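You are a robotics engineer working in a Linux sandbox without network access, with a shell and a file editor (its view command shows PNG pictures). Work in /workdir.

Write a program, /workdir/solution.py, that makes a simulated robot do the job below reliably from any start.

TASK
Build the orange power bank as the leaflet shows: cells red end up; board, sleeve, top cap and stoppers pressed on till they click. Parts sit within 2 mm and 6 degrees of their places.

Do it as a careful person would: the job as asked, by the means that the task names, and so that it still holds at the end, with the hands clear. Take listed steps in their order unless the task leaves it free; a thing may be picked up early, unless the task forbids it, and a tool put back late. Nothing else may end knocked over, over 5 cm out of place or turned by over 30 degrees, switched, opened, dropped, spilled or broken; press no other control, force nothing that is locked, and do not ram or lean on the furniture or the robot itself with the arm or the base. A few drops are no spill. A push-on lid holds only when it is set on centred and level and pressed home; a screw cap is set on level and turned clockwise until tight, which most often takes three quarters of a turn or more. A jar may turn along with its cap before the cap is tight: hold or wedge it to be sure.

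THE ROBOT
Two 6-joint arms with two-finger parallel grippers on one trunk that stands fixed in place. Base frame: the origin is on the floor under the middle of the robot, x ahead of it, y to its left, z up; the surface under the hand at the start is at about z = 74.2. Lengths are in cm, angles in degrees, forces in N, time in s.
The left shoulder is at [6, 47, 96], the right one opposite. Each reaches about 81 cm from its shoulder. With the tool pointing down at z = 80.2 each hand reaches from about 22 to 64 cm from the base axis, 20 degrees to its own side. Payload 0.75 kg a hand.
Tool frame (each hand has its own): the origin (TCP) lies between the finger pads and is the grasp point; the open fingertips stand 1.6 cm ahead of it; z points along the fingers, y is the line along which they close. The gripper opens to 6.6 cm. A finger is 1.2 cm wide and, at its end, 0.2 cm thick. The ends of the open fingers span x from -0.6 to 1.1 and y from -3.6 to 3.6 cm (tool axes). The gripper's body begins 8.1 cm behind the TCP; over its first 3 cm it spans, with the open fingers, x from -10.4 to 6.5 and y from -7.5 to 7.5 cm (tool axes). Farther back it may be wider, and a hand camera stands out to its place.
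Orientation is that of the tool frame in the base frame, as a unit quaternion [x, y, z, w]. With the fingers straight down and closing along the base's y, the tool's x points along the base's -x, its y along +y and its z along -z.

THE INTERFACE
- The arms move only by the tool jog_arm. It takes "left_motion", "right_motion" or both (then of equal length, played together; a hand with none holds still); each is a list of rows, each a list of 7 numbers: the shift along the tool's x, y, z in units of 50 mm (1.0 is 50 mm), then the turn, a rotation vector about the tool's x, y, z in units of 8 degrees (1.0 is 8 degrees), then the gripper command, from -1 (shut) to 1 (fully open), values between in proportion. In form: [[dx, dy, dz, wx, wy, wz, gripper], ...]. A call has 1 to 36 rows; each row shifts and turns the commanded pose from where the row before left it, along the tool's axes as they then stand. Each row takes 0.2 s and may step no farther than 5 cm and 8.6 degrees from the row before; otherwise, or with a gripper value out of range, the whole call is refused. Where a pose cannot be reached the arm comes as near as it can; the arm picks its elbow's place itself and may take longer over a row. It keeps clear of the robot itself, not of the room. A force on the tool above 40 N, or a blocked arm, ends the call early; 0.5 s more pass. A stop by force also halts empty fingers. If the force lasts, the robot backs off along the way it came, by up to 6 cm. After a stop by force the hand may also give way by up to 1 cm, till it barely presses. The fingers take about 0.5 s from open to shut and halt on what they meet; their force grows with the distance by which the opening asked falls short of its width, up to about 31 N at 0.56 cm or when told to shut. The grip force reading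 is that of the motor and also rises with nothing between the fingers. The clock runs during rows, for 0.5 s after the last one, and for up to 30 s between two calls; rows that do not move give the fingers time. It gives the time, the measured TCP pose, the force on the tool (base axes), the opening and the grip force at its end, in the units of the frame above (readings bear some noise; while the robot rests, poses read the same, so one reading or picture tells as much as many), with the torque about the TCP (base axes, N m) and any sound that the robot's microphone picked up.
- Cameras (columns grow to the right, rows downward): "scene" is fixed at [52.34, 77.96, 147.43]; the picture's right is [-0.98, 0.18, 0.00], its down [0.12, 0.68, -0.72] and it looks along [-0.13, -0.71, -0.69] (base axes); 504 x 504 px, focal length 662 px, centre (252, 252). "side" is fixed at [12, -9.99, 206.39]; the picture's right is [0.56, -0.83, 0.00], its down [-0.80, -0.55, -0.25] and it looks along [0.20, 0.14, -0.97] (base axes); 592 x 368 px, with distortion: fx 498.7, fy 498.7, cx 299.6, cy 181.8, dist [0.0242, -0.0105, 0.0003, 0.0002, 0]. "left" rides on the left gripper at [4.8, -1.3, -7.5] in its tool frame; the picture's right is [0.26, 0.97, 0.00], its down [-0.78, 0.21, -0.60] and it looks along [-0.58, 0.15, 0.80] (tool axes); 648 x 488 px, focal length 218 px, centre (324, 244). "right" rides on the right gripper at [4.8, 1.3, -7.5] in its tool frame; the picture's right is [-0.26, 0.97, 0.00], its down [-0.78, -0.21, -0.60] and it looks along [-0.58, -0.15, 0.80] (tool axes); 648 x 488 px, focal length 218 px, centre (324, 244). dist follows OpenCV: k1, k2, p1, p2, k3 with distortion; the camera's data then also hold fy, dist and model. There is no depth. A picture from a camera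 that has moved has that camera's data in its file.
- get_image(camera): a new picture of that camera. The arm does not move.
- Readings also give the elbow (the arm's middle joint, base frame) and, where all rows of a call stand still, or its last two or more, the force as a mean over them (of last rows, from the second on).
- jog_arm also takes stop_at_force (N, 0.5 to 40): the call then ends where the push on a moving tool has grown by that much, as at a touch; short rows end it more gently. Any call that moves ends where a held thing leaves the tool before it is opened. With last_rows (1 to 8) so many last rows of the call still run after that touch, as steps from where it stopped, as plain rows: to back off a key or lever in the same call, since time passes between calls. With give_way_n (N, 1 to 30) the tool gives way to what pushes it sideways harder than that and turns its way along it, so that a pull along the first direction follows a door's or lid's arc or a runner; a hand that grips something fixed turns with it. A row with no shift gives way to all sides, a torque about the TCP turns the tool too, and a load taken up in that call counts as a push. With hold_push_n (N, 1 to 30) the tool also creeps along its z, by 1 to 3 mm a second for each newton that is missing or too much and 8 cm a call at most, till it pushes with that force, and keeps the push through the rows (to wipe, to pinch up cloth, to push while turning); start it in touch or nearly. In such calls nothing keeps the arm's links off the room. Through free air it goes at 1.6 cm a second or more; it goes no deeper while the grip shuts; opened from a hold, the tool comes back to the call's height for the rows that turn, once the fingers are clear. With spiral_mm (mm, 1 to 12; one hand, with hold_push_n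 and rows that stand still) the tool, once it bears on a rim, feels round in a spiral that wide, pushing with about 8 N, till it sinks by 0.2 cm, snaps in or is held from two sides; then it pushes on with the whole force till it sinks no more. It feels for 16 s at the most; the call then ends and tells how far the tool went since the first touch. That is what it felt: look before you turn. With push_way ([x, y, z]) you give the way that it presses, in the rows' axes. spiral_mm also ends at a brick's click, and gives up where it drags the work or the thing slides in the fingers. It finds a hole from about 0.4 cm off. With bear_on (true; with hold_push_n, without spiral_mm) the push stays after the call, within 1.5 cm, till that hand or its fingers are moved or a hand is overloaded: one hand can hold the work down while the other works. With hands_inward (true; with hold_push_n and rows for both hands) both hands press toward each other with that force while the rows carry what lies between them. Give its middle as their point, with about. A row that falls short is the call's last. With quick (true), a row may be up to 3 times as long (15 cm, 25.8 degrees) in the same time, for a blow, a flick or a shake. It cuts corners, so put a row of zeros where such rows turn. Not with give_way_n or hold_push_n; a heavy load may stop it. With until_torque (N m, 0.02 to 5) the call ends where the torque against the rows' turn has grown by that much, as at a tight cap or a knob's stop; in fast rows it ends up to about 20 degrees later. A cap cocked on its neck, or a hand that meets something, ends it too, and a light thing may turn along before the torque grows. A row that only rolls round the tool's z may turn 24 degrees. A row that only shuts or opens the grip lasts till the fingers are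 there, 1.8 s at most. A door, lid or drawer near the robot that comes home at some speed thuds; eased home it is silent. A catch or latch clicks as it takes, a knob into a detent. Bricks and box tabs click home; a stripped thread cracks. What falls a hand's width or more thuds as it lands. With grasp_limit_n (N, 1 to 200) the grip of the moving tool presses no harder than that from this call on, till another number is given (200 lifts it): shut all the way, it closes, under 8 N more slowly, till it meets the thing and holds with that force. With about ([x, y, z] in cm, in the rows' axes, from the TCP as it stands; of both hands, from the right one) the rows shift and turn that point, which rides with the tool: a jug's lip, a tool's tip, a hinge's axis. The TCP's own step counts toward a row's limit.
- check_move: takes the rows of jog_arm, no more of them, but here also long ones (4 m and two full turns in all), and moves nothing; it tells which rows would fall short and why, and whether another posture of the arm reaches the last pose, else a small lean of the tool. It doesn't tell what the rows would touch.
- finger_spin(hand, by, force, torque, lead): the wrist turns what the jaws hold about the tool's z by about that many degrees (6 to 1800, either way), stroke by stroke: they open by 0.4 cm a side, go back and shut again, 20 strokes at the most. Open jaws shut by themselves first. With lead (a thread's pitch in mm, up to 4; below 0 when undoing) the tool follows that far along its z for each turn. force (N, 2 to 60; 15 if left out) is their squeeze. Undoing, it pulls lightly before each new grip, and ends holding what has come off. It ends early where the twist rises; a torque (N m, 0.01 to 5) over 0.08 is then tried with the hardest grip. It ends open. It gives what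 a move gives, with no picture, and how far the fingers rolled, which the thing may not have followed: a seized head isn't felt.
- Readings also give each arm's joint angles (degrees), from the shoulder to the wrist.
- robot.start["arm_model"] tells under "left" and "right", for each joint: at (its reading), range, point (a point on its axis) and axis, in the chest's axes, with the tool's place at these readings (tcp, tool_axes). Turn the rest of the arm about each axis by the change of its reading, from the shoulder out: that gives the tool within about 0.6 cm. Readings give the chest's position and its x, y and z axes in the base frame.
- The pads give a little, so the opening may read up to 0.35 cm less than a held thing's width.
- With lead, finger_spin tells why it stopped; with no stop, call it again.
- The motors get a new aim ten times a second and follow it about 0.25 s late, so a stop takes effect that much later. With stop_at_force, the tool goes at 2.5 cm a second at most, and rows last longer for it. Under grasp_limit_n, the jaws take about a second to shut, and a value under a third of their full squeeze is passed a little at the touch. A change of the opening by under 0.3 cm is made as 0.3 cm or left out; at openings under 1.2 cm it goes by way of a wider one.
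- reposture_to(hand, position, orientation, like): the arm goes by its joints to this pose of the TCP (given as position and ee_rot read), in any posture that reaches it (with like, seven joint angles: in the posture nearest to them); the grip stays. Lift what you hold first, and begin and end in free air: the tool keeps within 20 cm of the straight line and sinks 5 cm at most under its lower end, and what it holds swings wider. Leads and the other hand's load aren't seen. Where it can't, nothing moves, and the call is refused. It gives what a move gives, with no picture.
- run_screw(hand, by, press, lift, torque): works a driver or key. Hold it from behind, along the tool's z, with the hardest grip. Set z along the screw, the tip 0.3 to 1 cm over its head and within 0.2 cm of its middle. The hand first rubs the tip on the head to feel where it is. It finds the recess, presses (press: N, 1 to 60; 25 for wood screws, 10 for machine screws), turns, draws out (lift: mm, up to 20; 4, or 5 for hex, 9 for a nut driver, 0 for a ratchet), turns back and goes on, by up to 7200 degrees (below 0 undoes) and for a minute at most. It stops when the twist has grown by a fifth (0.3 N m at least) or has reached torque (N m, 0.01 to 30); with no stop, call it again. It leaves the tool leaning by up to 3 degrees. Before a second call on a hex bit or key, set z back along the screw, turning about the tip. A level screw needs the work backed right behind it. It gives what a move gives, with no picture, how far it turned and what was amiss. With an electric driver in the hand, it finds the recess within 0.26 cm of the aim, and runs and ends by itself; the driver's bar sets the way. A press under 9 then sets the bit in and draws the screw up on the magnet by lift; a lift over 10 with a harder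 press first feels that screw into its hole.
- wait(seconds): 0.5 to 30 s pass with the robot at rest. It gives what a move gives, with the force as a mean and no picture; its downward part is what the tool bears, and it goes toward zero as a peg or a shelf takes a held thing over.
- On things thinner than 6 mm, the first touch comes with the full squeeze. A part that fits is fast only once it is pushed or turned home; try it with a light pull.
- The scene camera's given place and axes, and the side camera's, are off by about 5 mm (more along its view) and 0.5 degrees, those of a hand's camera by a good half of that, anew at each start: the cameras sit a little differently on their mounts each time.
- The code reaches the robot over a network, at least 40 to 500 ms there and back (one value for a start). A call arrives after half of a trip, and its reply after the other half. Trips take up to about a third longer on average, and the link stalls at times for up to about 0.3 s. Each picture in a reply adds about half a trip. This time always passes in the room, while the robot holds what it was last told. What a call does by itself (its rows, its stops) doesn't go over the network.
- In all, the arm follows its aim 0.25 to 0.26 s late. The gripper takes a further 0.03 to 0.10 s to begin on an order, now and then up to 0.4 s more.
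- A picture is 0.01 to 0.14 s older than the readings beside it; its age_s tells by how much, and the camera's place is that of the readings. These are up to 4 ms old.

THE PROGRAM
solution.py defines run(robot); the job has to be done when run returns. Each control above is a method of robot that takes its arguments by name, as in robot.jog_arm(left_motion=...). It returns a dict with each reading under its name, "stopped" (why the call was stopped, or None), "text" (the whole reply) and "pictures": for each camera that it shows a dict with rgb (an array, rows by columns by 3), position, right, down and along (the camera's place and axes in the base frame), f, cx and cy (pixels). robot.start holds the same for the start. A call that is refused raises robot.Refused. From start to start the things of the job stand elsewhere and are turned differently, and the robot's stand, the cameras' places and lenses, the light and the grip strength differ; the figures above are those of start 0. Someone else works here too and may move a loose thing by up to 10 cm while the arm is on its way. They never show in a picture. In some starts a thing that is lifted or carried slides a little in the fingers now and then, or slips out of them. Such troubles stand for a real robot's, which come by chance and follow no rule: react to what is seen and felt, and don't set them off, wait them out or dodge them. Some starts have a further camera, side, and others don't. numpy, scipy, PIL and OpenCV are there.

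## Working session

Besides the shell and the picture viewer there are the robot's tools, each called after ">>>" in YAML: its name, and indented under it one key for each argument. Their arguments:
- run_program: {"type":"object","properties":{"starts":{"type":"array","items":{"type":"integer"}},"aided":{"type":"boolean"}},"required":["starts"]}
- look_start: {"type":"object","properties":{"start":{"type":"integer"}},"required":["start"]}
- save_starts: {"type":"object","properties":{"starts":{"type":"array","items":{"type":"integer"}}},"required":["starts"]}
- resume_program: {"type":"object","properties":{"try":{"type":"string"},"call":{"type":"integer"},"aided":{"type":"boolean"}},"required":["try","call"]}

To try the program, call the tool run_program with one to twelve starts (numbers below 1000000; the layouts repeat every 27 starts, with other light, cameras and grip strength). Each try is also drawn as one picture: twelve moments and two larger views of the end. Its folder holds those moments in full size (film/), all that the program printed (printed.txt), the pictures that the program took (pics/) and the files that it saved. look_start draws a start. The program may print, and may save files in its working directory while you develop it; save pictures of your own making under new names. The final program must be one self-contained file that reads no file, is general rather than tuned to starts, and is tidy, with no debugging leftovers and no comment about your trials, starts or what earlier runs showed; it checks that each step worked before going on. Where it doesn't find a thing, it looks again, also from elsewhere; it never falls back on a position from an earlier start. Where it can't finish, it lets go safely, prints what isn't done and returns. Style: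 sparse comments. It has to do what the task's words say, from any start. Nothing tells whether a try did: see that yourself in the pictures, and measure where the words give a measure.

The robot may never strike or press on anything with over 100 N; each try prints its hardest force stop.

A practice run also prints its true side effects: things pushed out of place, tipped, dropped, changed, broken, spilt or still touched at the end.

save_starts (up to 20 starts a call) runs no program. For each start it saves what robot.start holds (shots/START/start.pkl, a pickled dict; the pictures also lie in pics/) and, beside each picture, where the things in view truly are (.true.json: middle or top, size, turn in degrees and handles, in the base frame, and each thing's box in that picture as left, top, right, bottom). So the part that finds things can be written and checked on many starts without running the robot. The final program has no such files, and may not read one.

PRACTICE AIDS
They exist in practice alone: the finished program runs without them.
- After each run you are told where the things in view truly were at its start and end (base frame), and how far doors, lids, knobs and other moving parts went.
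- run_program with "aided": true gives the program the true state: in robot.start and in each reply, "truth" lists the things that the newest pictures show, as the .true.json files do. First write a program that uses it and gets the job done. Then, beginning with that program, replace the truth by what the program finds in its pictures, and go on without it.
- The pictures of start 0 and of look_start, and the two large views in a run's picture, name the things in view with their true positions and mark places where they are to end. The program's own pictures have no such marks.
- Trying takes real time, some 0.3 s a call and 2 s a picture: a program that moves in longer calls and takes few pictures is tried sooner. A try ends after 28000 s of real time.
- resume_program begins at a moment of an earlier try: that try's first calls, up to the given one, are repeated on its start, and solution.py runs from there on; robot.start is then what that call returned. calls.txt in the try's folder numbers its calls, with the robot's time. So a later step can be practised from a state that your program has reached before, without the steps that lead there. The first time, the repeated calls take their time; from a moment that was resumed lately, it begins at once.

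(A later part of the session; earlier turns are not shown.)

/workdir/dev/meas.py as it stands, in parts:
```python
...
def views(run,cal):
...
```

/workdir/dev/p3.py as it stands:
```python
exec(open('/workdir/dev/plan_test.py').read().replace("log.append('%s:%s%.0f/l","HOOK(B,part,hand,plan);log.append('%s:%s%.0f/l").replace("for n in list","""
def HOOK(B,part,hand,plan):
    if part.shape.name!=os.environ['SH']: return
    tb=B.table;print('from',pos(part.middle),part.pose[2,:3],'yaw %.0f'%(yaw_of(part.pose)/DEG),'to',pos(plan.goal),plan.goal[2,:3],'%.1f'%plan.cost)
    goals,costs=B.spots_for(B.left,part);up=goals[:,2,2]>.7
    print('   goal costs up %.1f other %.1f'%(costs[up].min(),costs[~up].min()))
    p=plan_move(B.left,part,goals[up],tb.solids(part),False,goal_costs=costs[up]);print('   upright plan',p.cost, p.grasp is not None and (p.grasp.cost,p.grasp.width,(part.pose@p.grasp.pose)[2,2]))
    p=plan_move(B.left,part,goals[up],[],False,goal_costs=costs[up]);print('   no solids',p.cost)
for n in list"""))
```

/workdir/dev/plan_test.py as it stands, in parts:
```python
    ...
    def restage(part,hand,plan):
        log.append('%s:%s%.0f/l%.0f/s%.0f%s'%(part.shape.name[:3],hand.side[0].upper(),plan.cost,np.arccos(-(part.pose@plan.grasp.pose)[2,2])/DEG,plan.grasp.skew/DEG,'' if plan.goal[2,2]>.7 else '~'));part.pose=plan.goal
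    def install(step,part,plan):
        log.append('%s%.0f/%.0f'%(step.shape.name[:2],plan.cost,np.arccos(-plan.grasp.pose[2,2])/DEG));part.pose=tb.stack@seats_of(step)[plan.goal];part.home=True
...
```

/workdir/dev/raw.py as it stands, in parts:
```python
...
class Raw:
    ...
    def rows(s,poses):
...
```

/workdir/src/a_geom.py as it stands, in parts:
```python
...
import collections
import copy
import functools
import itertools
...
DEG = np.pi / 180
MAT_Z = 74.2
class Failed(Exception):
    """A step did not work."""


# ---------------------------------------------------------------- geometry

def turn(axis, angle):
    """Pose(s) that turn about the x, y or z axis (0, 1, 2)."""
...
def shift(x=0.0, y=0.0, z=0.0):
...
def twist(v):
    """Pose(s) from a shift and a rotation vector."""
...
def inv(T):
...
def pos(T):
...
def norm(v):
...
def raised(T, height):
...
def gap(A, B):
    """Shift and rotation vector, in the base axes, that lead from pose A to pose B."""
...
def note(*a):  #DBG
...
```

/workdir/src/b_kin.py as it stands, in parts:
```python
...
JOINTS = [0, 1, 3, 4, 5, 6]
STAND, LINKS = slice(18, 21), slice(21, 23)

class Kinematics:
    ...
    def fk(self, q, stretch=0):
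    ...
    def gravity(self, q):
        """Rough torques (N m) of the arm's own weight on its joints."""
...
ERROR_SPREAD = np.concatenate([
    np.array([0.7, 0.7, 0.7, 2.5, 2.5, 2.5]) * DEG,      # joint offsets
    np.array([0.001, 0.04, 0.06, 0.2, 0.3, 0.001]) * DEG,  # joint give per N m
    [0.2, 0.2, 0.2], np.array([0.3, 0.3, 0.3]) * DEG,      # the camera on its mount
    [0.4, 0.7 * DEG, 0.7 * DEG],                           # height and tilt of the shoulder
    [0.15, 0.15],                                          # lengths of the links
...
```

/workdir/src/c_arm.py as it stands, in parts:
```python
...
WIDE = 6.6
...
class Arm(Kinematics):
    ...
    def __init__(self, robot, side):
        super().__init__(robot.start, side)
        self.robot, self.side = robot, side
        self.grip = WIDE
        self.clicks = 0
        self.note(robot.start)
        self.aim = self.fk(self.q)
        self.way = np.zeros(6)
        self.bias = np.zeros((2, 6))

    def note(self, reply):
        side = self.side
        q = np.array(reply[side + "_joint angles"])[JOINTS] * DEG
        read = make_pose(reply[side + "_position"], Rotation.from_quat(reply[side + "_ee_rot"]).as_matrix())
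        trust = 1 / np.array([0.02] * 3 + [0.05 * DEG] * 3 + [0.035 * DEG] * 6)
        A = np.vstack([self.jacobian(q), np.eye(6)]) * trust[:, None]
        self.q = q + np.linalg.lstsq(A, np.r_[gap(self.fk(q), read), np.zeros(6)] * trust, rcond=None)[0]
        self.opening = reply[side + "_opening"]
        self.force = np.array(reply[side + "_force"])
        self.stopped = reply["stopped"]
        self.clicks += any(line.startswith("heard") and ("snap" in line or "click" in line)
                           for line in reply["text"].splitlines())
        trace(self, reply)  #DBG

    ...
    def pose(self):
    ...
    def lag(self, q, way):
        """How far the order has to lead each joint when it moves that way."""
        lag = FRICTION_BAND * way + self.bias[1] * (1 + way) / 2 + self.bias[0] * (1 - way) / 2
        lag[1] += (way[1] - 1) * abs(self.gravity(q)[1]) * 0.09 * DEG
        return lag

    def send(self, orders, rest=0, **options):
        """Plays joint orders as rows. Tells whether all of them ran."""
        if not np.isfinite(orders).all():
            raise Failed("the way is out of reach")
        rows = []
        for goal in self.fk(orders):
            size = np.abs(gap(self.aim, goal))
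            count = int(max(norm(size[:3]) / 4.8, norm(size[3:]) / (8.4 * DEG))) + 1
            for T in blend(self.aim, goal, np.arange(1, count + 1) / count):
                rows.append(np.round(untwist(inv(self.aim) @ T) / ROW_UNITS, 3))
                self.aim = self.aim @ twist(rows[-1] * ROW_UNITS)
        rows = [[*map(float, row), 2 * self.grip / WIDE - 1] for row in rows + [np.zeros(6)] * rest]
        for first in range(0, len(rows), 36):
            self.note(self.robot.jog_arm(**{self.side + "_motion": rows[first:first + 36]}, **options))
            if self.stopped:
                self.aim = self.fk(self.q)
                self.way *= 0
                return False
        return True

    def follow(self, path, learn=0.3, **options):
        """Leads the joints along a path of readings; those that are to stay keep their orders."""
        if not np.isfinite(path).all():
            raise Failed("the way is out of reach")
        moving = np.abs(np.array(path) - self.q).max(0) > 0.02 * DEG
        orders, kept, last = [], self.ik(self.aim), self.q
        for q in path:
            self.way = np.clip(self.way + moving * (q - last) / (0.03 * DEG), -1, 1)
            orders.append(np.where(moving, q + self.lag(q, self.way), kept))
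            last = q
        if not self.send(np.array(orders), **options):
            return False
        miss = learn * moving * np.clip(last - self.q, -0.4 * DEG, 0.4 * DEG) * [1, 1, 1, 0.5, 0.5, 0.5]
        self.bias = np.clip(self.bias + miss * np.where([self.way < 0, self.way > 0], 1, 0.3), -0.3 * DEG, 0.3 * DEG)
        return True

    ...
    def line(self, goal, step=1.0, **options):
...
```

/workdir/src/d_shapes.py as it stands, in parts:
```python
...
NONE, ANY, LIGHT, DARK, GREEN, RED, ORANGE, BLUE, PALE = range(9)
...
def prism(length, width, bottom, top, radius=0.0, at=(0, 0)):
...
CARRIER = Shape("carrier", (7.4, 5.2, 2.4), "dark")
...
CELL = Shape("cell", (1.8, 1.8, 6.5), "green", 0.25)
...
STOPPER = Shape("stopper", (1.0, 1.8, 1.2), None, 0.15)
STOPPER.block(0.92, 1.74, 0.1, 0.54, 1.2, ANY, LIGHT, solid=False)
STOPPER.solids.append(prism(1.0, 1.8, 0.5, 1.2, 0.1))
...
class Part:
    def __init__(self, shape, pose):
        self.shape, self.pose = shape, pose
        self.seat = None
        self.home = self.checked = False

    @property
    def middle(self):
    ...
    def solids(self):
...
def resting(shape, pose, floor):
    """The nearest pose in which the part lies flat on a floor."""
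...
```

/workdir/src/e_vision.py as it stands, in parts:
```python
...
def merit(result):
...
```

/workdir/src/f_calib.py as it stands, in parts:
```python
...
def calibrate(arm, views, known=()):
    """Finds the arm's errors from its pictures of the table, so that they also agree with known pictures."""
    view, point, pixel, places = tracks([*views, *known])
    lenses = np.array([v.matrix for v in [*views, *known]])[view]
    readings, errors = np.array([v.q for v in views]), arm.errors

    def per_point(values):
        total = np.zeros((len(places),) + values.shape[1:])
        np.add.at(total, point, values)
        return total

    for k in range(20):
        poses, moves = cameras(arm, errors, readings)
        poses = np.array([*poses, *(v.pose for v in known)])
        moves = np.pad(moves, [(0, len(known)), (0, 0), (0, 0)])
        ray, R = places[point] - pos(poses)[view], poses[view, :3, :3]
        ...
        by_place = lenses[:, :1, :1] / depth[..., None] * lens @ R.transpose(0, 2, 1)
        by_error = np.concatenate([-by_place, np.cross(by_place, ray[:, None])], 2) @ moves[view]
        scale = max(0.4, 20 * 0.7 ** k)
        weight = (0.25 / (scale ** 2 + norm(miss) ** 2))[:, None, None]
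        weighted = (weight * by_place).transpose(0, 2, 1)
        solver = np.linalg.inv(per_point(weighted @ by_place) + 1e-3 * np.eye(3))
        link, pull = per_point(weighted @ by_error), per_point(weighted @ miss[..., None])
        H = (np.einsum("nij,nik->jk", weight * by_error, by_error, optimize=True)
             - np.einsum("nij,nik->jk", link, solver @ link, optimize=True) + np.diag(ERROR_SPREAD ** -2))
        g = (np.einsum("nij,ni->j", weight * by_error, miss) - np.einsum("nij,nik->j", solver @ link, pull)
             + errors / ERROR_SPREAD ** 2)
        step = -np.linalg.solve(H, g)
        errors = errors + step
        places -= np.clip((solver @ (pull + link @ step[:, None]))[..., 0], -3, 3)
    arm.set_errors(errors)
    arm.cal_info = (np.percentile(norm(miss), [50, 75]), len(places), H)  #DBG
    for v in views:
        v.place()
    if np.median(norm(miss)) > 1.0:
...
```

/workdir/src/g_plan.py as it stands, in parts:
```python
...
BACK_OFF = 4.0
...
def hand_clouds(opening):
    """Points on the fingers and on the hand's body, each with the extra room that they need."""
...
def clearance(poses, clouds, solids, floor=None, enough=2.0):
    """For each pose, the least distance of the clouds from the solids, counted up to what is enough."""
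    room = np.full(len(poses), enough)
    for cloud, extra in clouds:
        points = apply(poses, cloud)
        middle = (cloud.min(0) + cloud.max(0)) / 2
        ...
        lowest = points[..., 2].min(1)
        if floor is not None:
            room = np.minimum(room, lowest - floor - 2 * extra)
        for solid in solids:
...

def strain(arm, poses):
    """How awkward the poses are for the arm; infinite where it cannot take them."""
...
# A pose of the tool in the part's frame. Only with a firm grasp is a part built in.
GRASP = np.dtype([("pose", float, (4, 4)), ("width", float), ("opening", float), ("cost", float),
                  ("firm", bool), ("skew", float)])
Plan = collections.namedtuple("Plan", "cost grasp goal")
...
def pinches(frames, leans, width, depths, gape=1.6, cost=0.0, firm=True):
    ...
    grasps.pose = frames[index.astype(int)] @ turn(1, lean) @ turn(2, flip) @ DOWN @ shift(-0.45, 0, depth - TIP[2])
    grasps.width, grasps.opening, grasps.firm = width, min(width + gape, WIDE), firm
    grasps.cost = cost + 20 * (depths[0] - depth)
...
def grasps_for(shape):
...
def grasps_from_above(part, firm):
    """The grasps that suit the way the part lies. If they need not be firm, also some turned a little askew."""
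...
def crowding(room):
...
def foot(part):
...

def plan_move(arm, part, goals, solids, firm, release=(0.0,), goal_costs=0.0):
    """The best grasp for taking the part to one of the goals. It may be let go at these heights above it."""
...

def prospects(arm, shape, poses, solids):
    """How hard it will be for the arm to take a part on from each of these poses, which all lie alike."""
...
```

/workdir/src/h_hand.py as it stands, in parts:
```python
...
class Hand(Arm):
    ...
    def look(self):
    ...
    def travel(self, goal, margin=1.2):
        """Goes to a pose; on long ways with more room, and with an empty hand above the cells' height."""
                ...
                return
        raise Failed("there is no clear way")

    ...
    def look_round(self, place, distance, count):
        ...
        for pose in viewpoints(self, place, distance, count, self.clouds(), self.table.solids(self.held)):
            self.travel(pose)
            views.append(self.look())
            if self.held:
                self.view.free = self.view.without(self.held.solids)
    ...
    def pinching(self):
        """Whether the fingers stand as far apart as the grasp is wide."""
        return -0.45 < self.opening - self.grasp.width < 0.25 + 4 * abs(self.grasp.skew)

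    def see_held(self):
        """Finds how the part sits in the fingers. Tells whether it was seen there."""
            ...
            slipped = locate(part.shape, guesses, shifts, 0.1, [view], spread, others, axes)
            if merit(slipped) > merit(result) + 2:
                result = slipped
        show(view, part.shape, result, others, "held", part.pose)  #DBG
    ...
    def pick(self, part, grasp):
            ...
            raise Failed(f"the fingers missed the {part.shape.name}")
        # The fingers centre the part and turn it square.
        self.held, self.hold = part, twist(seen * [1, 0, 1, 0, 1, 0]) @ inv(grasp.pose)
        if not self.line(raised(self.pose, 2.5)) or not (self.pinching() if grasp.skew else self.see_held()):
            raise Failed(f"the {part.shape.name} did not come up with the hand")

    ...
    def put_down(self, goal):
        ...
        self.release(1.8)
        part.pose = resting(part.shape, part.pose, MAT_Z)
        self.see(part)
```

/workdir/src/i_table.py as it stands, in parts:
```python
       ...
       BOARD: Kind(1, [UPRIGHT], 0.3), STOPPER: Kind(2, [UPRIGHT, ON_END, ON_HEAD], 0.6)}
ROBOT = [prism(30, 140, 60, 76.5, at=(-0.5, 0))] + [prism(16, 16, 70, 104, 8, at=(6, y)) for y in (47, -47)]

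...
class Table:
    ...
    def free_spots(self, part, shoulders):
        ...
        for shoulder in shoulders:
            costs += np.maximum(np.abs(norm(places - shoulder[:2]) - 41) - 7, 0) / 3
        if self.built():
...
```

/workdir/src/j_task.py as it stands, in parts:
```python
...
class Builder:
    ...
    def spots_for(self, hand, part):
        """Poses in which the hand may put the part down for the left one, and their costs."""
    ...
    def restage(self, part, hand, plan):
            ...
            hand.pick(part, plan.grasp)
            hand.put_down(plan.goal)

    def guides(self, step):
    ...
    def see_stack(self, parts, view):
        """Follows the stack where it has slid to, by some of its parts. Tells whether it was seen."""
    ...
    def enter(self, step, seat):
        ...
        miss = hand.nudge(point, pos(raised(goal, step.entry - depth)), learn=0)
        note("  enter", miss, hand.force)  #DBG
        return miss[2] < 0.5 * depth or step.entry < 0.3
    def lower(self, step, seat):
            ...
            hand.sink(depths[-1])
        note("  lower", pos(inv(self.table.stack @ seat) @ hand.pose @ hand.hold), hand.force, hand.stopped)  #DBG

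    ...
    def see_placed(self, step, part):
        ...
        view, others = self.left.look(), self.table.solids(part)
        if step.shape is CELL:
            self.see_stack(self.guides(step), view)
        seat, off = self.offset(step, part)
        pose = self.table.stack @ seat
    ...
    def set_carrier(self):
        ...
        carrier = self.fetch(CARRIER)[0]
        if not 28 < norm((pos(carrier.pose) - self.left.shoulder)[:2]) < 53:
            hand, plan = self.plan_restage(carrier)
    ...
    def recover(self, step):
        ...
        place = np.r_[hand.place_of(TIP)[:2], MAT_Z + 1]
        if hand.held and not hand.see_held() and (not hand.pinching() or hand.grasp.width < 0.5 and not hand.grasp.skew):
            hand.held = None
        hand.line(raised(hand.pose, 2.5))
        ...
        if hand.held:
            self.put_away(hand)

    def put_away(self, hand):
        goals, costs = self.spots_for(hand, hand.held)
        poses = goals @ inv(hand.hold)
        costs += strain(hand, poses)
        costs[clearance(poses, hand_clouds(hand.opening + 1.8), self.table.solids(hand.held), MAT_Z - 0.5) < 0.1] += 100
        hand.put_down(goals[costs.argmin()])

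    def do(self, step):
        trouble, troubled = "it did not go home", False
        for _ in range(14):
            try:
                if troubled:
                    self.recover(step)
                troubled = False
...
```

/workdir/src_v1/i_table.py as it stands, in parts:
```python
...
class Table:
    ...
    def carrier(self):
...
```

View /workdir/v/a.png

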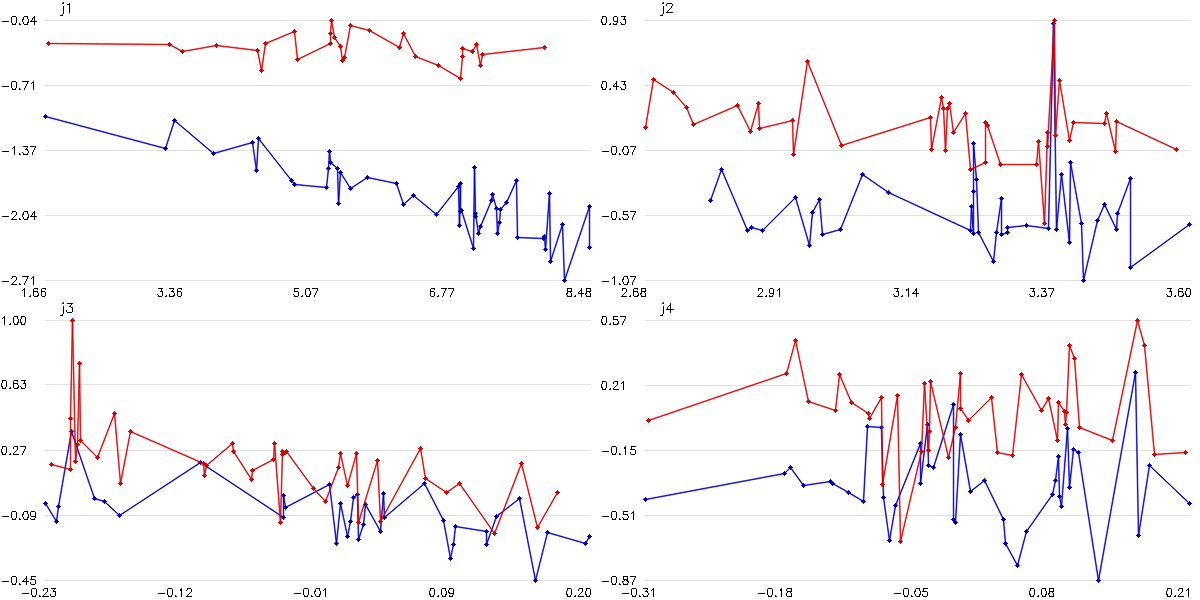

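```bash
cd /workdir; cat > dev/ed.py <<'EOF'
def sub(f,a,b,n=1):
    f='/workdir/src/'+f if not f.startswith('/') else f
    s=open(f).read(); assert a in s,(f,a); open(f,'w').write(s.replace(a,b) if n==0 else s.replace(a,b,n))
def between(f,a,b,new):
    f='/workdir/src/'+f;s=open(f).read();i=s.index(a);j=s.index(b,i) if b else len(s);open(f,'w').write(s[:i]+new+s[j:])
EOF
python - <<'EOF'
import sys;sys.path.insert(0,'dev')
from ed import *
sub('c_arm.py','''        self.aim = self.fk(self.q)
        self.way = np.zeros(6)
        self.bias = np.zeros((2, 6))
''','''        self.way, self.bias = np.eye(6)[1], np.zeros((2, 6))
        self.aim = self.fk(self.q + self.lag(self.q, self.way))
''')
sub('c_arm.py','lag[1] += (way[1] - 1) * abs(self.gravity(q)[1]) * 0.09 * DEG','lag[1] += ((way[1] - 1) * abs(self.gravity(q)[1]) * 0.09 - 0.5) * DEG')
sub('c_arm.py','-0.3 * DEG, 0.3 * DEG)','-0.8 * DEG, 0.8 * DEG)')
sub('c_arm.py','''            self.note(self.robot.jog_arm(**{self.side + "_motion": rows[first:first + 36]}, **options))
            if self.stopped:
                self.aim = self.fk(self.q)
                self.way *= 0
                return False
''','''            reply = self.robot.jog_arm(**{self.side + "_motion": rows[first:first + 36]}, **options)
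            self.note(reply)
            if reply["stopped"]:
                self.aim, self.way = self.fk(self.q), np.zeros(6)
                return False
            if "out of reach" in reply["text"]:
                self.aim = self.fk(self.q + self.lag(self.q, self.way))
                return False
''')
sub('c_arm.py','        self.stopped = reply["stopped"]\n','')
sub('j_task.py',', hand.force, hand.stopped)',', hand.force)')
sub('i_table.py','prism(30, 140, 60, 76.5, at=(-0.5, 0))','prism(30, 140, 60, 88)')
sub('d_shapes.py','0.54, 1.2, ANY, LIGHT, solid','0.54, 1.2, ANY, ANY, solid')
sub('d_shapes.py','        self.home = self.checked = False\n','        self.home = self.checked = False\n        self.moves = 0\n')
# right arm: its place relative to the left one is loosely known
sub('f_calib.py','''    readings, errors = np.array([v.q for v in views]), arm.errors

''','''    readings, errors = np.array([v.q for v in views]), arm.errors
    spread = ERROR_SPREAD * np.where(np.isin(np.arange(len(errors)), PLACE), 5 if known else 1, 1)

''')
sub('f_calib.py','+ np.diag(ERROR_SPREAD ** -2))\n        g','+ np.diag(spread ** -2))\n        g')
sub('f_calib.py','+ errors / ERROR_SPREAD ** 2)','+ errors / spread ** 2)')
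sub('b_kin.py','STAND, LINKS = slice(18, 21), slice(21, 23)','STAND, LINKS, PLACE = slice(18, 21), slice(21, 23), [0, 18, 19, 20, 23, 24]')
# planner
sub('g_plan.py','lowest - floor - 2 * extra','lowest - floor - 1.3 * extra')
sub('g_plan.py','''GRASP = np.dtype([("pose", float, (4, 4)), ("width", float), ("opening", float), ("cost", float),
                  ("firm", bool), ("skew", float)])''','''GRASP = np.dtype([("pose", float, (4, 4)), ("square", float, (4, 4)), ("width", float), ("opening", float),
                  ("cost", float), ("firm", bool), ("skew", float)])''')
sub('g_plan.py','    grasps.width, grasps.opening, grasps.firm = width, min(width + gape, WIDE), firm','    grasps.square, grasps.width, grasps.opening, grasps.firm = grasps.pose, width, min(width + gape, WIDE), firm')
between('g_plan.py','def plan_move','def prospects','''def best_goal(arm, places, width, costs, solids, release=(0.0,), bound=np.inf):
    """The best of the poses in which the hand may let a part go, at these heights above them: cost and index."""
    costs = costs + (strain(arm, places) + strain(arm, raised(places, 3))) / 2
    clouds, best = hand_clouds(width + 0.6) + hand_clouds(max(width - 0.2, 0))[:1], None
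    for k in np.argsort(costs)[:24]:
        if costs[k] + 0.3 >= bound:
            break
        poses = shift(z=release) @ places[k]
        if clearance(poses[:1], clouds, [], MAT_Z - 0.25)[0] > 0.2:
            total = costs[k] + np.min(crowding(clearance(poses, clouds, solids)) + np.array(release))
            if total < bound:
                bound, best = total, k
    return bound, best


def plan_move(arm, part, goals, solids, firm, release=(0.0,), goal_costs=0.0):
    """The best grasp for taking the part to one of the goals."""
    grasps = grasps_from_above(part, firm)
    picks = part.pose @ grasps.pose
    costs = (strain(arm, picks) + strain(arm, picks @ shift(z=-BACK_OFF)) + strain(arm, raised(picks, 2.5))) / 3
    costs += grasps.cost
    tipped = np.where(norm(goals[:, 2, :3] - part.pose[2, :3]) > 0.5, np.inf, 0)
    best = Plan(np.inf, None, None)
    for i in np.argsort(costs):
        grasp, cost = grasps[i], costs[i]
        if cost + np.min(goal_costs) + 1 >= best.cost:
            break
        way, clouds = picks[i] @ shift(z=[0, -1, -2.5, -BACK_OFF]), hand_clouds(grasp.opening)
        if clearance(way, clouds, part.solids, foot(part) - 0.25).min() < 0.2:
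            continue
        cost += crowding(clearance(way, clouds, solids).min())
        if cost < best.cost:
            total, k = best_goal(arm, goals @ grasp.pose, grasp.width, cost + goal_costs + (tipped if grasp.skew else 0),
                                 solids, release, best.cost)
            if k is not None:
                best = Plan(total, grasp, k)
    return best


''')
sub('h_hand.py','return -0.45 < self.opening - self.grasp.width < 0.25 + 4 * abs(self.grasp.skew)','return self.opening > 0.05 and -0.45 < self.opening - self.grasp.width < 0.25 + 4 * abs(self.grasp.skew)')
sub('h_hand.py','''            if merit(slipped) > merit(result) + 2:
''','''            slide = gap(part.middle, slipped.pose @ shift(*part.shape.middle))
            if merit(slipped) > merit(result) + 1 + 4 * norm(slide[:3]) + 10 * norm(slide[3:]):
''')
sub('h_hand.py','''        # The fingers centre the part and turn it square.
        self.held, self.hold = part, twist(seen * [1, 0, 1, 0, 1, 0]) @ inv(grasp.pose)
        if not self.line(raised(self.pose, 2.5)) or not (self.pinching() if grasp.skew else self.see_held()):
''','''        # The fingers centre the part and, unless it sticks askew, turn it square.
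        if self.opening < grasp.width + 0.02:
            grasp.pose, grasp.skew = grasp.square, 0
        self.held, self.hold = part, twist(seen * [1, 0, 1, 0, 1, 0]) @ inv(grasp.pose)
        if not self.line(raised(self.pose, 2.5)) or not (self.pinching() if grasp.skew else self.see_held()):
''')
sub('h_hand.py','''        part.pose = resting(part.shape, part.pose, MAT_Z)
''','''        part.pose, part.moves = resting(part.shape, part.pose, MAT_Z), part.moves + 1
''')
sub('h_hand.py','''            self.travel(pose)
            views.append(self.look())
''','''            with contextlib.suppress(NoWay):
                self.travel(pose)
            views.append(self.look())
''')
sub('h_hand.py','raise Failed("there is no clear way")','raise NoWay("there is no clear way")')
sub('a_geom.py','import copy\n','import contextlib\nimport copy\n')
sub('a_geom.py','''    """A step did not work."""
''','''    """A step did not work."""


class NoWay(Failed):
    """The hand has not moved, for want of room."""
''')
sub('i_table.py','costs += np.maximum(np.abs(norm(places - shoulder[:2]) - 41) - 7, 0) / 3','costs += np.maximum(np.abs(norm(places - shoulder[:2]) - 41) - 7, 0) / (1 if part.shape is CARRIER else 3)')
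sub('j_task.py','''            hand.put_down(plan.goal)
''','''            self.put_away(hand)
''')
between('j_task.py','    def put_away','    def do(','''    def put_away(self, hand):
        """Puts the held part down where it can best be taken up again, given how it sits in the fingers."""
        part = hand.held
        goals, costs = self.spots_for(hand, part)
        if hand.grasp.skew:
            costs[norm(goals[:, 2, :3] - part.pose[2, :3]) > 0.5] = np.inf
        k = best_goal(hand, goals @ inv(hand.hold), hand.opening, costs, self.table.solids(part))[1]
        if k is None:
            raise Failed(f"the {part.shape.name} cannot be put down")
        note("  put", pos(goals[k]), goals[k][2, :3])  #DBG
        hand.put_down(goals[k])

''')
sub('j_task.py','if not 28 < norm((pos(carrier.pose) - self.left.shoulder)[:2]) < 53:','if not carrier.moves and not 28 < norm((pos(carrier.pose) - self.left.shoulder)[:2]) < 53:')
sub('j_task.py','if hand.held and not hand.see_held() and (not hand.pinching() or hand.grasp.width < 0.5 and not hand.grasp.skew):\n','if hand.held and not hand.see_held() and not hand.pinching():\n')
sub('j_task.py','''        if step.shape is CELL:
            self.see_stack(self.guides(step), view)
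''','''        socketed = step.shape in (CELL, STOPPER)
        if socketed:
            self.see_stack(self.guides(step), view)
''')
sub('j_task.py','''        if step.shape is CELL:
            part.pose = raised(''','''        if socketed and norm(gap(pose, part.pose)[:2]) < 0.45:
            part.pose = raised(''')
sub('/workdir/dev/plan_test.py',"part.pose=plan.goal\n","part.pose=plan.goal;part.moves+=1\n")
sub('/workdir/dev/p3.py',"print('   no solids',p.cost)","print('   no solids',p.cost)\n    if p.grasp is not None:\n        for s in tb.solids(part):\n            c=[clearance(T[None],hand_clouds(p.grasp.opening),[s])[0] for T in (part.pose@p.grasp.pose,goals[up][p.goal]@p.grasp.pose)]\n            if min(c)<1: print('     ',pos(s.pose),s.half,np.round(c,2))")
EOF
(SH=sleeve python dev/p3.py 2 > /tmp/p2.txt 2>&1 & SH=stopper python dev/p3.py 21 > /tmp/p21.txt 2>&1; wait); cut -c1-250 /tmp/p2.txt | head -40;  cut -c1-250 /tmp/p21.txt | head -40
```

```text
from [54.9  1.6 76.8] [0. 1. 0.] yaw -77 to [37.  10.5 74.2] [0. 0. 1.] 12.7
   goal costs up 2.4 other 26.2
   upright plan 12.692175918379059 (np.float64(2.0), np.float64(0.18), np.float64(-0.7071067811865474))
   no solids 12.646002878576942
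      [49.6  20.36 77.93] [0.9  0.9  3.25] [2.   0.71]
      [51.68 18.05 77.93] [0.9  0.9  3.25] [2.   0.78]
      [49.49 18.16 77.93] [0.9  0.9  3.25] [ 2.   -0.36]
      [50.7 20.3 81.1] [3.45 2.35 0.4 ] [ 2.   -0.69]
      [50.57 17.85 81.62] [0.2  1.2  0.12] [2.   0.14]
      [50.54 17.3  81.7 ] [0.1  0.85 0.2 ] [2.   0.26]
      [50.7  20.3  81.78] [2.8  1.5  0.08] [2.   0.03]
      [50.7  20.3  82.08] [0.6  0.6  0.22] [2.   0.41]
      [50.8  22.3  82.58] [0.35 0.72 0.72] [2.   0.69]
      [50.6  18.3  82.58] [0.35 0.72 0.72] [ 2.   -0.68]
2 0 46s ce1/0 ce2/6 ce2/6 ce2/12 ce5/12 cel:L10/l42/s0 ce4/12 fr3/6 boa:L19/l24/s-30 bo2/0 sle:L13/l45/s0 sl4/0 ca6/0 st3/0 st6/12
from [54.9  1.6 76.8] [-0.  1. -0.] yaw 103 to [33.92  7.42 76.8 ] [0. 1. 0.] 33.4
   goal costs up 2.1 other 26.0
   upright plan inf False
   no solids inf
from [37.  10.5 76.8] [0. 1. 0.] yaw 135 to [33.92  7.42 76.8 ] [0. 1. 0.] 33.0
   goal costs up 1.7 other 25.6
   upright plan inf False
   no solids 11.304517612112246
      [50.7 20.3 74.4] [3.7 2.6 0.2] [-0.11  2.  ]
      [50.7 20.3 75.6] [3.45 2.35 1.  ] [-1.09  2.  ]
      [49.6  20.36 77.93] [0.9  0.9  3.25] [-0.98  2.  ]
      [51.68 18.05 77.93] [0.9  0.9  3.25] [-0.23  2.  ]
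      [49.72 22.55 77.93] [0.9  0.9  3.25] [-1.01  2.  ]
      [49.49 18.16 77.93] [0.9  0.9  3.25] [-0.96  1.81]
      [51.91 22.44 77.93] [0.9  0.9  3.25] [-0.89  2.  ]
      [51.8  20.24 77.93] [0.9  0.9  3.25] [-1.01  2.  ]
      [50.7 20.3 81.1] [3.45 2.35 0.4 ] [-0.96  1.05]
      [50.57 17.85 81.62] [0.2  1.2  0.12] [-0.06  1.98]
      [50.54 17.3  81.7 ] [0.1  0.85 0.2 ] [0.42 1.87]
      [50.7  20.3  81.78] [2.8  1.5  0.08] [0.04 1.72]
      [50.7  20.3  82.08] [0.6  0.6  0.22] [0.03 2.  ]
      [50.8  22.3  82.58] [0.35 0.72 0.72] [0.74 2.  ]
      [50.6  18.3  82.58] [0.35 0.72 0.72] [0.2 2. ]
from [37.  10.5 76.8] [0. 1. 0.] yaw 135 to [33.92  7.42 76.8 ] [0. 1. 0.] 33.0
   goal costs up 1.7 other 25.6
from [58.8 -2.  74.7] [-1.  0.  0.] yaw 90 to [29.85  3.   74.7 ] [-1.  0.  0.] 56.7
   goal costs up 1.9 other 27.9
   upright plan inf False
   no solids inf
from [29.25  3.   74.7 ] [-1.  0.  0.] yaw 180 to [39.33 29.58 74.7 ] [-1.  0.  0.] 29.1
   goal costs up 1.8 other 27.8
   upright plan inf False
   no solids 12.519112533843868
      [39.75 13.5  74.4 ] [3.7 2.6 0.2] [ 2.   -0.26]
      [39.75 13.5  75.6 ] [3.45 2.35 1.  ] [ 2.   -1.13]
      [42.08 12.72 77.93] [0.9  0.9  3.25] [ 2.   -0.86]
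      [40.53 14.28 77.93] [0.9  0.9  3.25] [ 2.   -0.86]
      [40.53 11.17 77.93] [0.9  0.9  3.25] [ 2.   -0.35]
      [38.97 12.72 77.93] [0.9  0.9  3.25] [ 2. -1.]
      [38.97 15.83 77.93] [0.9  0.9  3.25] [ 2.   -1.07]
      [37.42 14.28 77.93] [0.9  0.9  3.25] [ 2.   -1.17]
      [39.75 13.5  81.1 ] [3.45 2.35 0.4 ] [ 2.   -0.34]
      [41.48 11.77 81.62] [0.2  1.2  0.12] [2.   0.57]
      [41.87 11.38 81.7 ] [0.1  0.85 0.2 ] [2.   0.26]
      [39.75 13.5  81.78] [2.8  1.5  0.08] [2.   0.55]
      [41.16 12.09 82.58] [0.35 0.72 0.72] [2.   0.53]
      [37.2  16.05 79.05] [0.09 2.4  4.35] [ 2.   -0.62]
      [37.98 11.73 79.05] [3.5  0.09 4.35] [ 2.   -0.55]
      [42.3  10.95 79.05] [0.09 2.4  4.35] [ 2.   -0.64]
      [41.52 15.27 79.05] [3.5  0.09 4.35] [ 2.   -0.68]
      [39.75 13.5  83.62] [3.7  2.6  0.28] [ 2.   -0.08]
      [39.75 13.5  83.15] [3.45 2.35 0.25] [2.   0.05]
      [38.34 14.91 84.25] [0.5  0.9  0.35] [2.   0.43]
      [38.34 14.91 83.65] [0.23 0.6  0.25] [2.   0.88]
      [ 0.  0. 74.] [15. 70. 14.] [-2.93  2.  ]
from [39.75 30.   74.7 ] [-1.  0.  0.] yaw 45 to [39.75 30.   74.2 ] [0. 0. 1.] 11.8
   goal costs up 1.0 other 26.9
   upright plan 11.79654943986111 (np.float64(3.0), np.float64(1.8), np.float64(-0.6691306063588581))
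   no solids 11.79654943986111
21 0 74s car:L3/l6/s0 ce1/0 ce2/6 ce1/0 ce2/6 ce4/12 ce7/24 fr4/6 boa:L7/l24/s0 bo2/0 sle:L12/l45/s0 sl4/0 ca6/0 st5/6 sto:R57/l42/s20~ sto:L29/l0/s0~ sto:L12/l48/s0 st3/0
from [58.8 -2.  74.7] [-1.  0.  0.] yaw -90 to [32.83 -2.84 74.7 ] [-1.  0.  0.] 60.0
   goal costs up 1.8 other 27.9
   upright plan inf False
   no solids inf
from [32.25 -3.   74.7 ] [-1.  0.  0.] yaw -165 to [46.27 28.8  74.7 ] [-1.  0.  0.] 29.7
```

```bash
cd /workdir; python - <<'EOF'
import sys;sys.path.insert(0,'dev')
from ed import *
between('g_plan.py','def prospects',None,'''def prospects(arm, shape, poses, solids):
    """How hard it will be for the arm to take a part on from each of these poses, which all lie alike."""
    grasps = grasps_for(shape)
    picks = poses[0] @ grasps.pose
    steep = np.minimum(-grasps.pose[:, 2, 2], -picks[:, 2, 2]) - 3 * np.abs(picks[:, 2, 1])
    near = steep > steep.max() - 0.12
    for hands in (picks[near], raised(grasps.pose[near], MAT_Z)):
        steep[near] -= 0.2 * (clearance(hands, hand_clouds(grasps.opening[near].max()), [], MAT_Z - 0.25) < 0.2)
    grasps = grasps[steep > steep.max() - 0.004]
    costs = strain(arm, poses[:, None] @ grasps.pose) + grasps.cost / 20
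    picks = poses @ grasps.pose[costs.argmin(1)]
    room = np.minimum(*(clearance(picks @ shift(z=-back), hand_clouds(WIDE), solids) for back in (0, BACK_OFF)))
    return np.minimum(costs.min(1) + crowding(room - 0.5), 25) + 70 * (1 - steep.max())
''')
EOF
python build.py dbg 2 900; (python dev/plan_test.py 2 21 7 6 15 22 > /tmp/p2.txt 2>&1 &)
```

```text
2068 lines
```

>>> run_program:
  starts: [14,10,15,0,2,7]
  aided: true

```text
start 14: the program ran to its end; ended at 363 s after 204 calls; force stops 0; side effects: none; picture: runs/027_start14/film.png
truly, at the start (base frame, cm): cell carrier middle [42.8, 19.0, 75.4], turned -141.0 degrees; lithium cell middle [53.8, 30.0, 77.4], turned 82.0 degrees; lithium cell middle [54.1, 35.4, 77.4], turned 140.0 degrees; lithium cell middle [56.7, 12.2, 77.4], turned 180.0 degrees; lithium cell middle [31.9, 32.3, 77.4], turned 50.0 degrees; lithium cell middle [31.2, 37.4, 77.4], turned 164.0 degrees; lithium cell middle [36.1, 27.9, 77.4], turned -104.0 degrees; contact frame middle [53.5, 19.2, 74.8], turned 39.0 degrees; charger board middle [31.3, 16.0, 75.7], turned 41.0 degrees; case sleeve middle [44.1, 7.7, 76.8], turned -84.0 degrees; top cap middle [53.5, 45.5, 74.7], turned 95.0 degrees; dust stopper middle [26.1, 33.3, 74.8], turned 60.0 degrees; dust stopper middle [28.8, 5.8, 74.8], turned -98.0 degrees; upper cover middle [28.5, -9.0, 74.7], turned -90.0 degrees; back shell middle [45.5, -9.5, 75.1], turned -90.0 degrees; lower cover middle [28.5, -19.0, 74.7], turned -90.0 degrees
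truly, at the end (base frame, cm): cell carrier middle [43.1, 18.8, 75.4], turned -139.0 degrees; lithium cell middle [40.6, 18.2, 77.9], turned -19.0 degrees; lithium cell middle [44.0, 21.1, 77.9], turned -178.0 degrees; lithium cell middle [45.5, 19.4, 77.9], turned 9.0 degrees; lithium cell middle [43.8, 18.0, 77.9], turned 39.0 degrees; lithium cell middle [42.1, 16.5, 77.9], turned 90.0 degrees; lithium cell middle [42.3, 19.7, 77.9], turned -109.0 degrees; contact frame middle [53.8, 13.1, 74.8], turned 39.0 degrees; charger board middle [31.3, 16.0, 75.7], turned 41.0 degrees; case sleeve middle [44.1, 7.7, 76.8], turned -84.0 degrees; top cap middle [53.5, 45.5, 74.7], turned 95.0 degrees; dust stopper middle [26.1, 33.3, 74.8], turned 60.0 degrees; dust stopper middle [28.8, 5.8, 74.8], turned -98.0 degrees; leaflet middle [75.0, 22.7, 87.3], turned -85.0 degrees; back shell middle [45.5, -9.5, 75.1], turned -90.0 degrees; speaker box middle [28.5, -32.0, 75.2], turned -90.0 degrees
too many failures
END calls 204 t 363.0 cpu 81

start 10: the program ran to its end; ended at 1246 s after 780 calls; force stops 0; side effects: none; picture: runs/027_start10/film.png
truly, at the start (base frame, cm): cell carrier middle [57.5, 22.6, 75.4], turned -103.0 degrees; lithium cell middle [55.7, 38.5, 77.4], turned 106.0 degrees; lithium cell middle [50.0, 24.3, 77.4], turned 100.0 degrees; lithium cell middle [52.4, 7.4, 77.4], turned 28.0 degrees; lithium cell middle [36.6, 27.4, 77.4], turned 137.0 degrees; lithium cell middle [33.8, 34.8, 77.4], turned -128.0 degrees; lithium cell middle [33.8, 11.6, 77.4], turned 8.0 degrees; contact frame middle [45.1, 3.8, 74.8], turned 167.0 degrees; charger board middle [40.1, 12.7, 75.0], turned -1.0 degrees; case sleeve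 middle [27.5, -4.8, 76.8], turned 166.0 degrees; top cap middle [27.4, 20.7, 74.7], turned 68.0 degrees; dust stopper middle [50.3, 40.0, 74.8], turned 61.0 degrees; dust stopper middle [46.7, 12.7, 74.8], turned -36.0 degrees; upper cover middle [28.5, -14.0, 74.7], turned -90.0 degrees; lower cover middle [28.5, -24.0, 74.7], turned -90.0 degrees; back shell middle [45.5, -14.5, 75.1], turned -90.0 degrees
truly, at the end (base frame, cm): cell carrier middle [55.2, 14.7, 75.4], turned -40.0 degrees; lithium cell middle [52.9, 15.3, 77.9], turned 129.0 degrees; lithium cell middle [54.5, 13.9, 77.9], turned 106.0 degrees; lithium cell middle [52.4, 7.4, 77.4], turned 28.0 degrees; lithium cell middle [36.6, 27.4, 77.4], turned 137.0 degrees; lithium cell middle [33.8, 34.8, 77.4], turned -128.0 degrees; lithium cell middle [56.3, 12.4, 77.9], turned 27.0 degrees; contact frame middle [45.1, 3.8, 74.8], turned 167.0 degrees; charger board middle [40.1, 12.7, 75.0], turned -1.0 degrees; case sleeve middle [27.5, -4.8, 76.8], turned 166.0 degrees; top cap middle [27.4, 20.7, 74.7], turned 68.0 degrees; dust stopper middle [50.3, 40.0, 74.8], turned 61.0 degrees; dust stopper middle [46.7, 12.7, 74.8], turned -36.0 degrees; leaflet middle [74.2, 21.1, 87.3], turned -88.0 degrees; back shell middle [45.5, -14.5, 75.1], turned -90.0 degrees; speaker box middle [28.5, -37.0, 75.2], turned -90.0 degrees
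too many failures
END calls 780 t 1245.9 cpu 358

start 15: the program ran to its end; ended at 437 s after 243 calls; force stops 0; side effects: none; picture: runs/027_start15/film.png
truly, at the start (base frame, cm): cell carrier middle [32.7, 8.7, 75.4], turned 60.0 degrees; lithium cell middle [48.8, 43.7, 77.4], turned 73.0 degrees; lithium cell middle [52.4, 35.3, 77.4], turned 110.0 degrees; lithium cell middle [42.0, -2.8, 77.4], turned 166.0 degrees; lithium cell middle [34.8, 43.0, 77.4], turned -24.0 degrees; lithium cell middle [36.0, 34.5, 77.4], turned 70.0 degrees; lithium cell middle [37.1, 20.5, 77.4], turned 58.0 degrees; contact frame middle [20.9, -0.6, 74.8], turned -169.0 degrees; charger board middle [48.8, 23.4, 75.0], turned 144.0 degrees; case sleeve middle [47.3, 3.3, 76.8], turned -95.0 degrees; top cap middle [22.7, 32.6, 74.7], turned -66.0 degrees; dust stopper middle [41.3, 20.5, 74.8], turned 45.0 degrees; dust stopper middle [33.1, 26.8, 74.8], turned 34.0 degrees; upper cover middle [23.5, -9.0, 74.7], turned -90.0 degrees; back shell middle [40.5, -9.5, 75.1], turned -90.0 degrees; lower cover middle [23.5, -19.0, 74.7], turned -90.0 degrees
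truly, at the end (base frame, cm): cell carrier middle [33.2, 8.4, 75.4], turned 62.0 degrees; lithium cell middle [34.1, 7.9, 77.9], turned 120.0 degrees; lithium cell middle [33.1, 6.0, 77.9], turned 135.0 degrees; lithium cell middle [35.1, 9.8, 77.9], turned -74.0 degrees; lithium cell middle [33.2, 10.9, 77.9], turned 47.0 degrees; lithium cell middle [32.2, 8.9, 77.9], turned 37.0 degrees; lithium cell middle [31.2, 7.0, 77.9], turned -17.0 degrees; contact frame middle [40.8, 19.3, 75.8], turned 135.0 degrees; charger board middle [48.8, 23.4, 75.0], turned 144.0 degrees; case sleeve middle [47.7, 3.2, 76.8], turned -99.0 degrees; top cap middle [22.7, 32.6, 74.7], turned -66.0 degrees; dust stopper middle [40.9, 19.8, 74.7], turned -117.0 degrees; dust stopper middle [33.1, 26.8, 74.8], turned 34.0 degrees; leaflet middle [68.4, 22.7, 87.3], turned -84.0 degrees; back shell middle [40.5, -9.5, 75.1], turned -90.0 degrees; upper cover middle [23.5, -9.0, 74.7], turned -90.0 degrees
too many failures
END calls 243 t 436.5 cpu 94

start 0: the program ran to its end; ended at 201 s after 86 calls; force stops 0; side effects: bk cell1 is still touched; picture: runs/027_start0/film.png
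truly, at the start (base frame, cm): cell carrier middle [31.9, -4.6, 75.4], turned 33.0 degrees; lithium cell middle [55.4, 36.9, 77.4], turned 174.0 degrees; lithium cell middle [55.4, 26.2, 77.4], turned 161.0 degrees; lithium cell middle [55.2, 20.1, 77.4], turned 93.0 degrees; lithium cell middle [46.3, 39.5, 77.4], turned 140.0 degrees; lithium cell middle [30.8, 27.9, 77.4], turned 52.0 degrees; lithium cell middle [42.0, 20.9, 77.4], turned -39.0 degrees; contact frame middle [50.4, -1.7, 74.8], turned -148.0 degrees; charger board middle [28.3, 10.7, 75.5], turned -25.0 degrees; case sleeve middle [54.3, 9.3, 76.8], turned 95.0 degrees; top cap middle [42.5, 9.8, 74.7], turned 162.0 degrees; dust stopper middle [41.7, -3.8, 74.8], turned 25.0 degrees; dust stopper middle [56.0, 16.1, 74.8], turned -92.0 degrees; upper cover middle [28.5, -14.0, 74.7], turned -90.0 degrees; back shell middle [45.5, -14.5, 75.1], turned -90.0 degrees; flex cable middle [40.0, -24.0, 74.8], turned -90.0 degrees
truly, at the end (base frame, cm): cell carrier middle [36.9, -6.8, 75.4], turned 34.0 degrees; lithium cell middle [55.4, 36.9, 77.4], turned 174.0 degrees; lithium cell middle [33.7, -9.1, 81.2], turned 70.0 degrees; lithium cell middle [36.3, -5.9, 77.9], turned 65.0 degrees; lithium cell middle [46.3, 39.5, 77.4], turned 140.0 degrees; lithium cell middle [30.8, 27.9, 77.4], turned 52.0 degrees; lithium cell middle [42.0, 20.9, 77.4], turned -39.0 degrees; contact frame middle [50.4, -1.7, 74.8], turned -148.0 degrees; charger board middle [28.3, 10.7, 75.5], turned -25.0 degrees; case sleeve middle [54.3, 9.3, 76.8], turned 95.0 degrees; top cap middle [42.5, 9.8, 74.7], turned 162.0 degrees; dust stopper middle [41.7, -3.8, 74.8], turned 25.0 degrees; dust stopper middle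 [56.0, 16.1, 74.8], turned -92.0 degrees; upper cover middle [28.5, -14.0, 74.7], turned -90.0 degrees; back shell middle [45.5, -14.5, 75.1], turned -90.0 degrees; lower cover middle [28.5, -24.0, 74.7], turned -90.0 degrees
too many failures
END calls 86 t 200.4 cpu 44

start 2: the program ran to its end; ended at 505 s after 283 calls; force stops 0; side effects: none; picture: runs/027_start2/film.png
truly, at the start (base frame, cm): cell carrier middle [50.7, 20.3, 75.4], turned -93.0 degrees; lithium cell middle [61.0, 40.4, 77.4], turned -6.0 degrees; lithium cell middle [59.8, 35.0, 77.4], turned -157.0 degrees; lithium cell middle [61.8, 25.4, 77.4], turned -96.0 degrees; lithium cell middle [49.5, 51.3, 74.9], turned 2.0 degrees; lithium cell middle [33.4, 45.9, 77.4], turned 78.0 degrees; lithium cell middle [42.8, 15.4, 77.4], turned 11.0 degrees; contact frame middle [33.8, 27.5, 74.8], turned -63.0 degrees; charger board middle [62.2, 17.0, 75.0], turned -151.0 degrees; case sleeve middle [54.9, 1.6, 76.8], turned -77.0 degrees; top cap middle [36.1, 39.4, 74.7], turned -23.0 degrees; dust stopper middle [54.9, 43.8, 74.8], turned -125.0 degrees; dust stopper middle [43.8, 20.5, 74.8], turned 59.0 degrees; upper cover middle [33.5, -9.0, 74.7], turned -90.0 degrees; back shell middle [50.5, -9.5, 75.1], turned -90.0 degrees; lower cover middle [33.5, -19.0, 74.7], turned -90.0 degrees
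truly, at the end (base frame, cm): cell carrier middle [51.1, 20.2, 75.4], turned -95.0 degrees; lithium cell middle [52.3, 20.2, 77.9], turned 4.0 degrees; lithium cell middle [50.2, 22.5, 77.9], turned 118.0 degrees; lithium cell middle [52.1, 17.9, 77.9], turned -129.0 degrees; lithium cell middle [52.4, 22.3, 77.9], turned -151.0 degrees; lithium cell middle [49.8, 18.1, 77.9], turned -3.0 degrees; lithium cell middle [50.0, 20.3, 77.9], turned 19.0 degrees; contact frame middle [38.7, 17.8, 77.6], turned -86.0 degrees; charger board middle [62.2, 17.0, 75.0], turned -151.0 degrees; case sleeve middle [54.9, 1.6, 76.8], turned -77.0 degrees; top cap middle [36.1, 39.4, 74.7], turned -23.0 degrees; dust stopper middle [54.9, 43.8, 74.8], turned -125.0 degrees; dust stopper middle [43.8, 20.5, 74.8], turned 59.0 degrees; back shell middle [50.5, -9.5, 75.1], turned -90.0 degrees; leaflet middle [79.3, 16.0, 87.3], turned -93.0 degrees; upper cover middle [33.5, -9.0, 74.7], turned -90.0 degrees
too many failures
END calls 283 t 504.5 cpu 83

start 7: the program ran to its end; ended at 959 s after 532 calls; force stops 0; side effects: none; picture: runs/027_start7/film.png
truly, at the start (base frame, cm): cell carrier middle [33.2, 33.3, 75.4], turned -108.0 degrees; lithium cell middle [45.7, 38.6, 77.4], turned 68.0 degrees; lithium cell middle [47.0, 29.5, 77.4], turned -50.0 degrees; lithium cell middle [57.2, 22.2, 77.4], turned 4.0 degrees; lithium cell middle [34.9, 41.9, 77.4], turned 92.0 degrees; lithium cell middle [34.6, 21.3, 77.4], turned 81.0 degrees; lithium cell middle [26.5, 16.6, 77.4], turned 38.0 degrees; contact frame middle [42.5, 18.4, 74.8], turned -88.0 degrees; charger board middle [41.4, 8.8, 75.0], turned -170.0 degrees; case sleeve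 middle [44.0, -1.3, 76.8], turned -105.0 degrees; top cap middle [55.9, 35.2, 74.7], turned 76.0 degrees; dust stopper middle [46.9, 6.0, 74.8], turned 32.0 degrees; dust stopper middle [59.4, 6.0, 74.5], turned -9.0 degrees; upper cover middle [28.5, -14.0, 74.7], turned -90.0 degrees; back shell middle [45.5, -14.5, 75.1], turned -90.0 degrees; lower cover middle [28.5, -24.0, 74.7], turned -90.0 degrees
truly, at the end (base frame, cm): cell carrier middle [34.5, 32.7, 75.4], turned -110.0 degrees; lithium cell middle [34.2, 35.2, 77.9], turned 141.0 degrees; lithium cell middle [33.5, 33.1, 77.9], turned -53.0 degrees; lithium cell middle [36.3, 34.4, 77.9], turned -75.0 degrees; lithium cell middle [35.6, 32.4, 77.9], turned 75.0 degrees; lithium cell middle [34.8, 30.3, 77.9], turned 48.0 degrees; lithium cell middle [32.7, 31.0, 77.9], turned -22.0 degrees; contact frame middle [34.5, 32.7, 81.3], turned -110.0 degrees; charger board middle [34.5, 32.7, 82.5], turned -110.0 degrees; case sleeve middle [34.5, 32.7, 79.1], turned 70.0 degrees; top cap middle [34.5, 32.7, 83.4], turned -110.0 degrees; dust stopper middle [33.8, 30.8, 84.0], turned 72.0 degrees; dust stopper middle [35.2, 34.6, 84.0], turned -108.0 degrees; speaker box middle [28.5, -37.0, 75.2], turned -90.0 degrees; camera window middle [28.0, -31.0, 75.1], turned -90.0 degrees; lower cover middle [28.5, -24.0, 74.7], turned -90.0 degrees
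The power bank is built.
END calls 532 t 959.0 cpu 117
```

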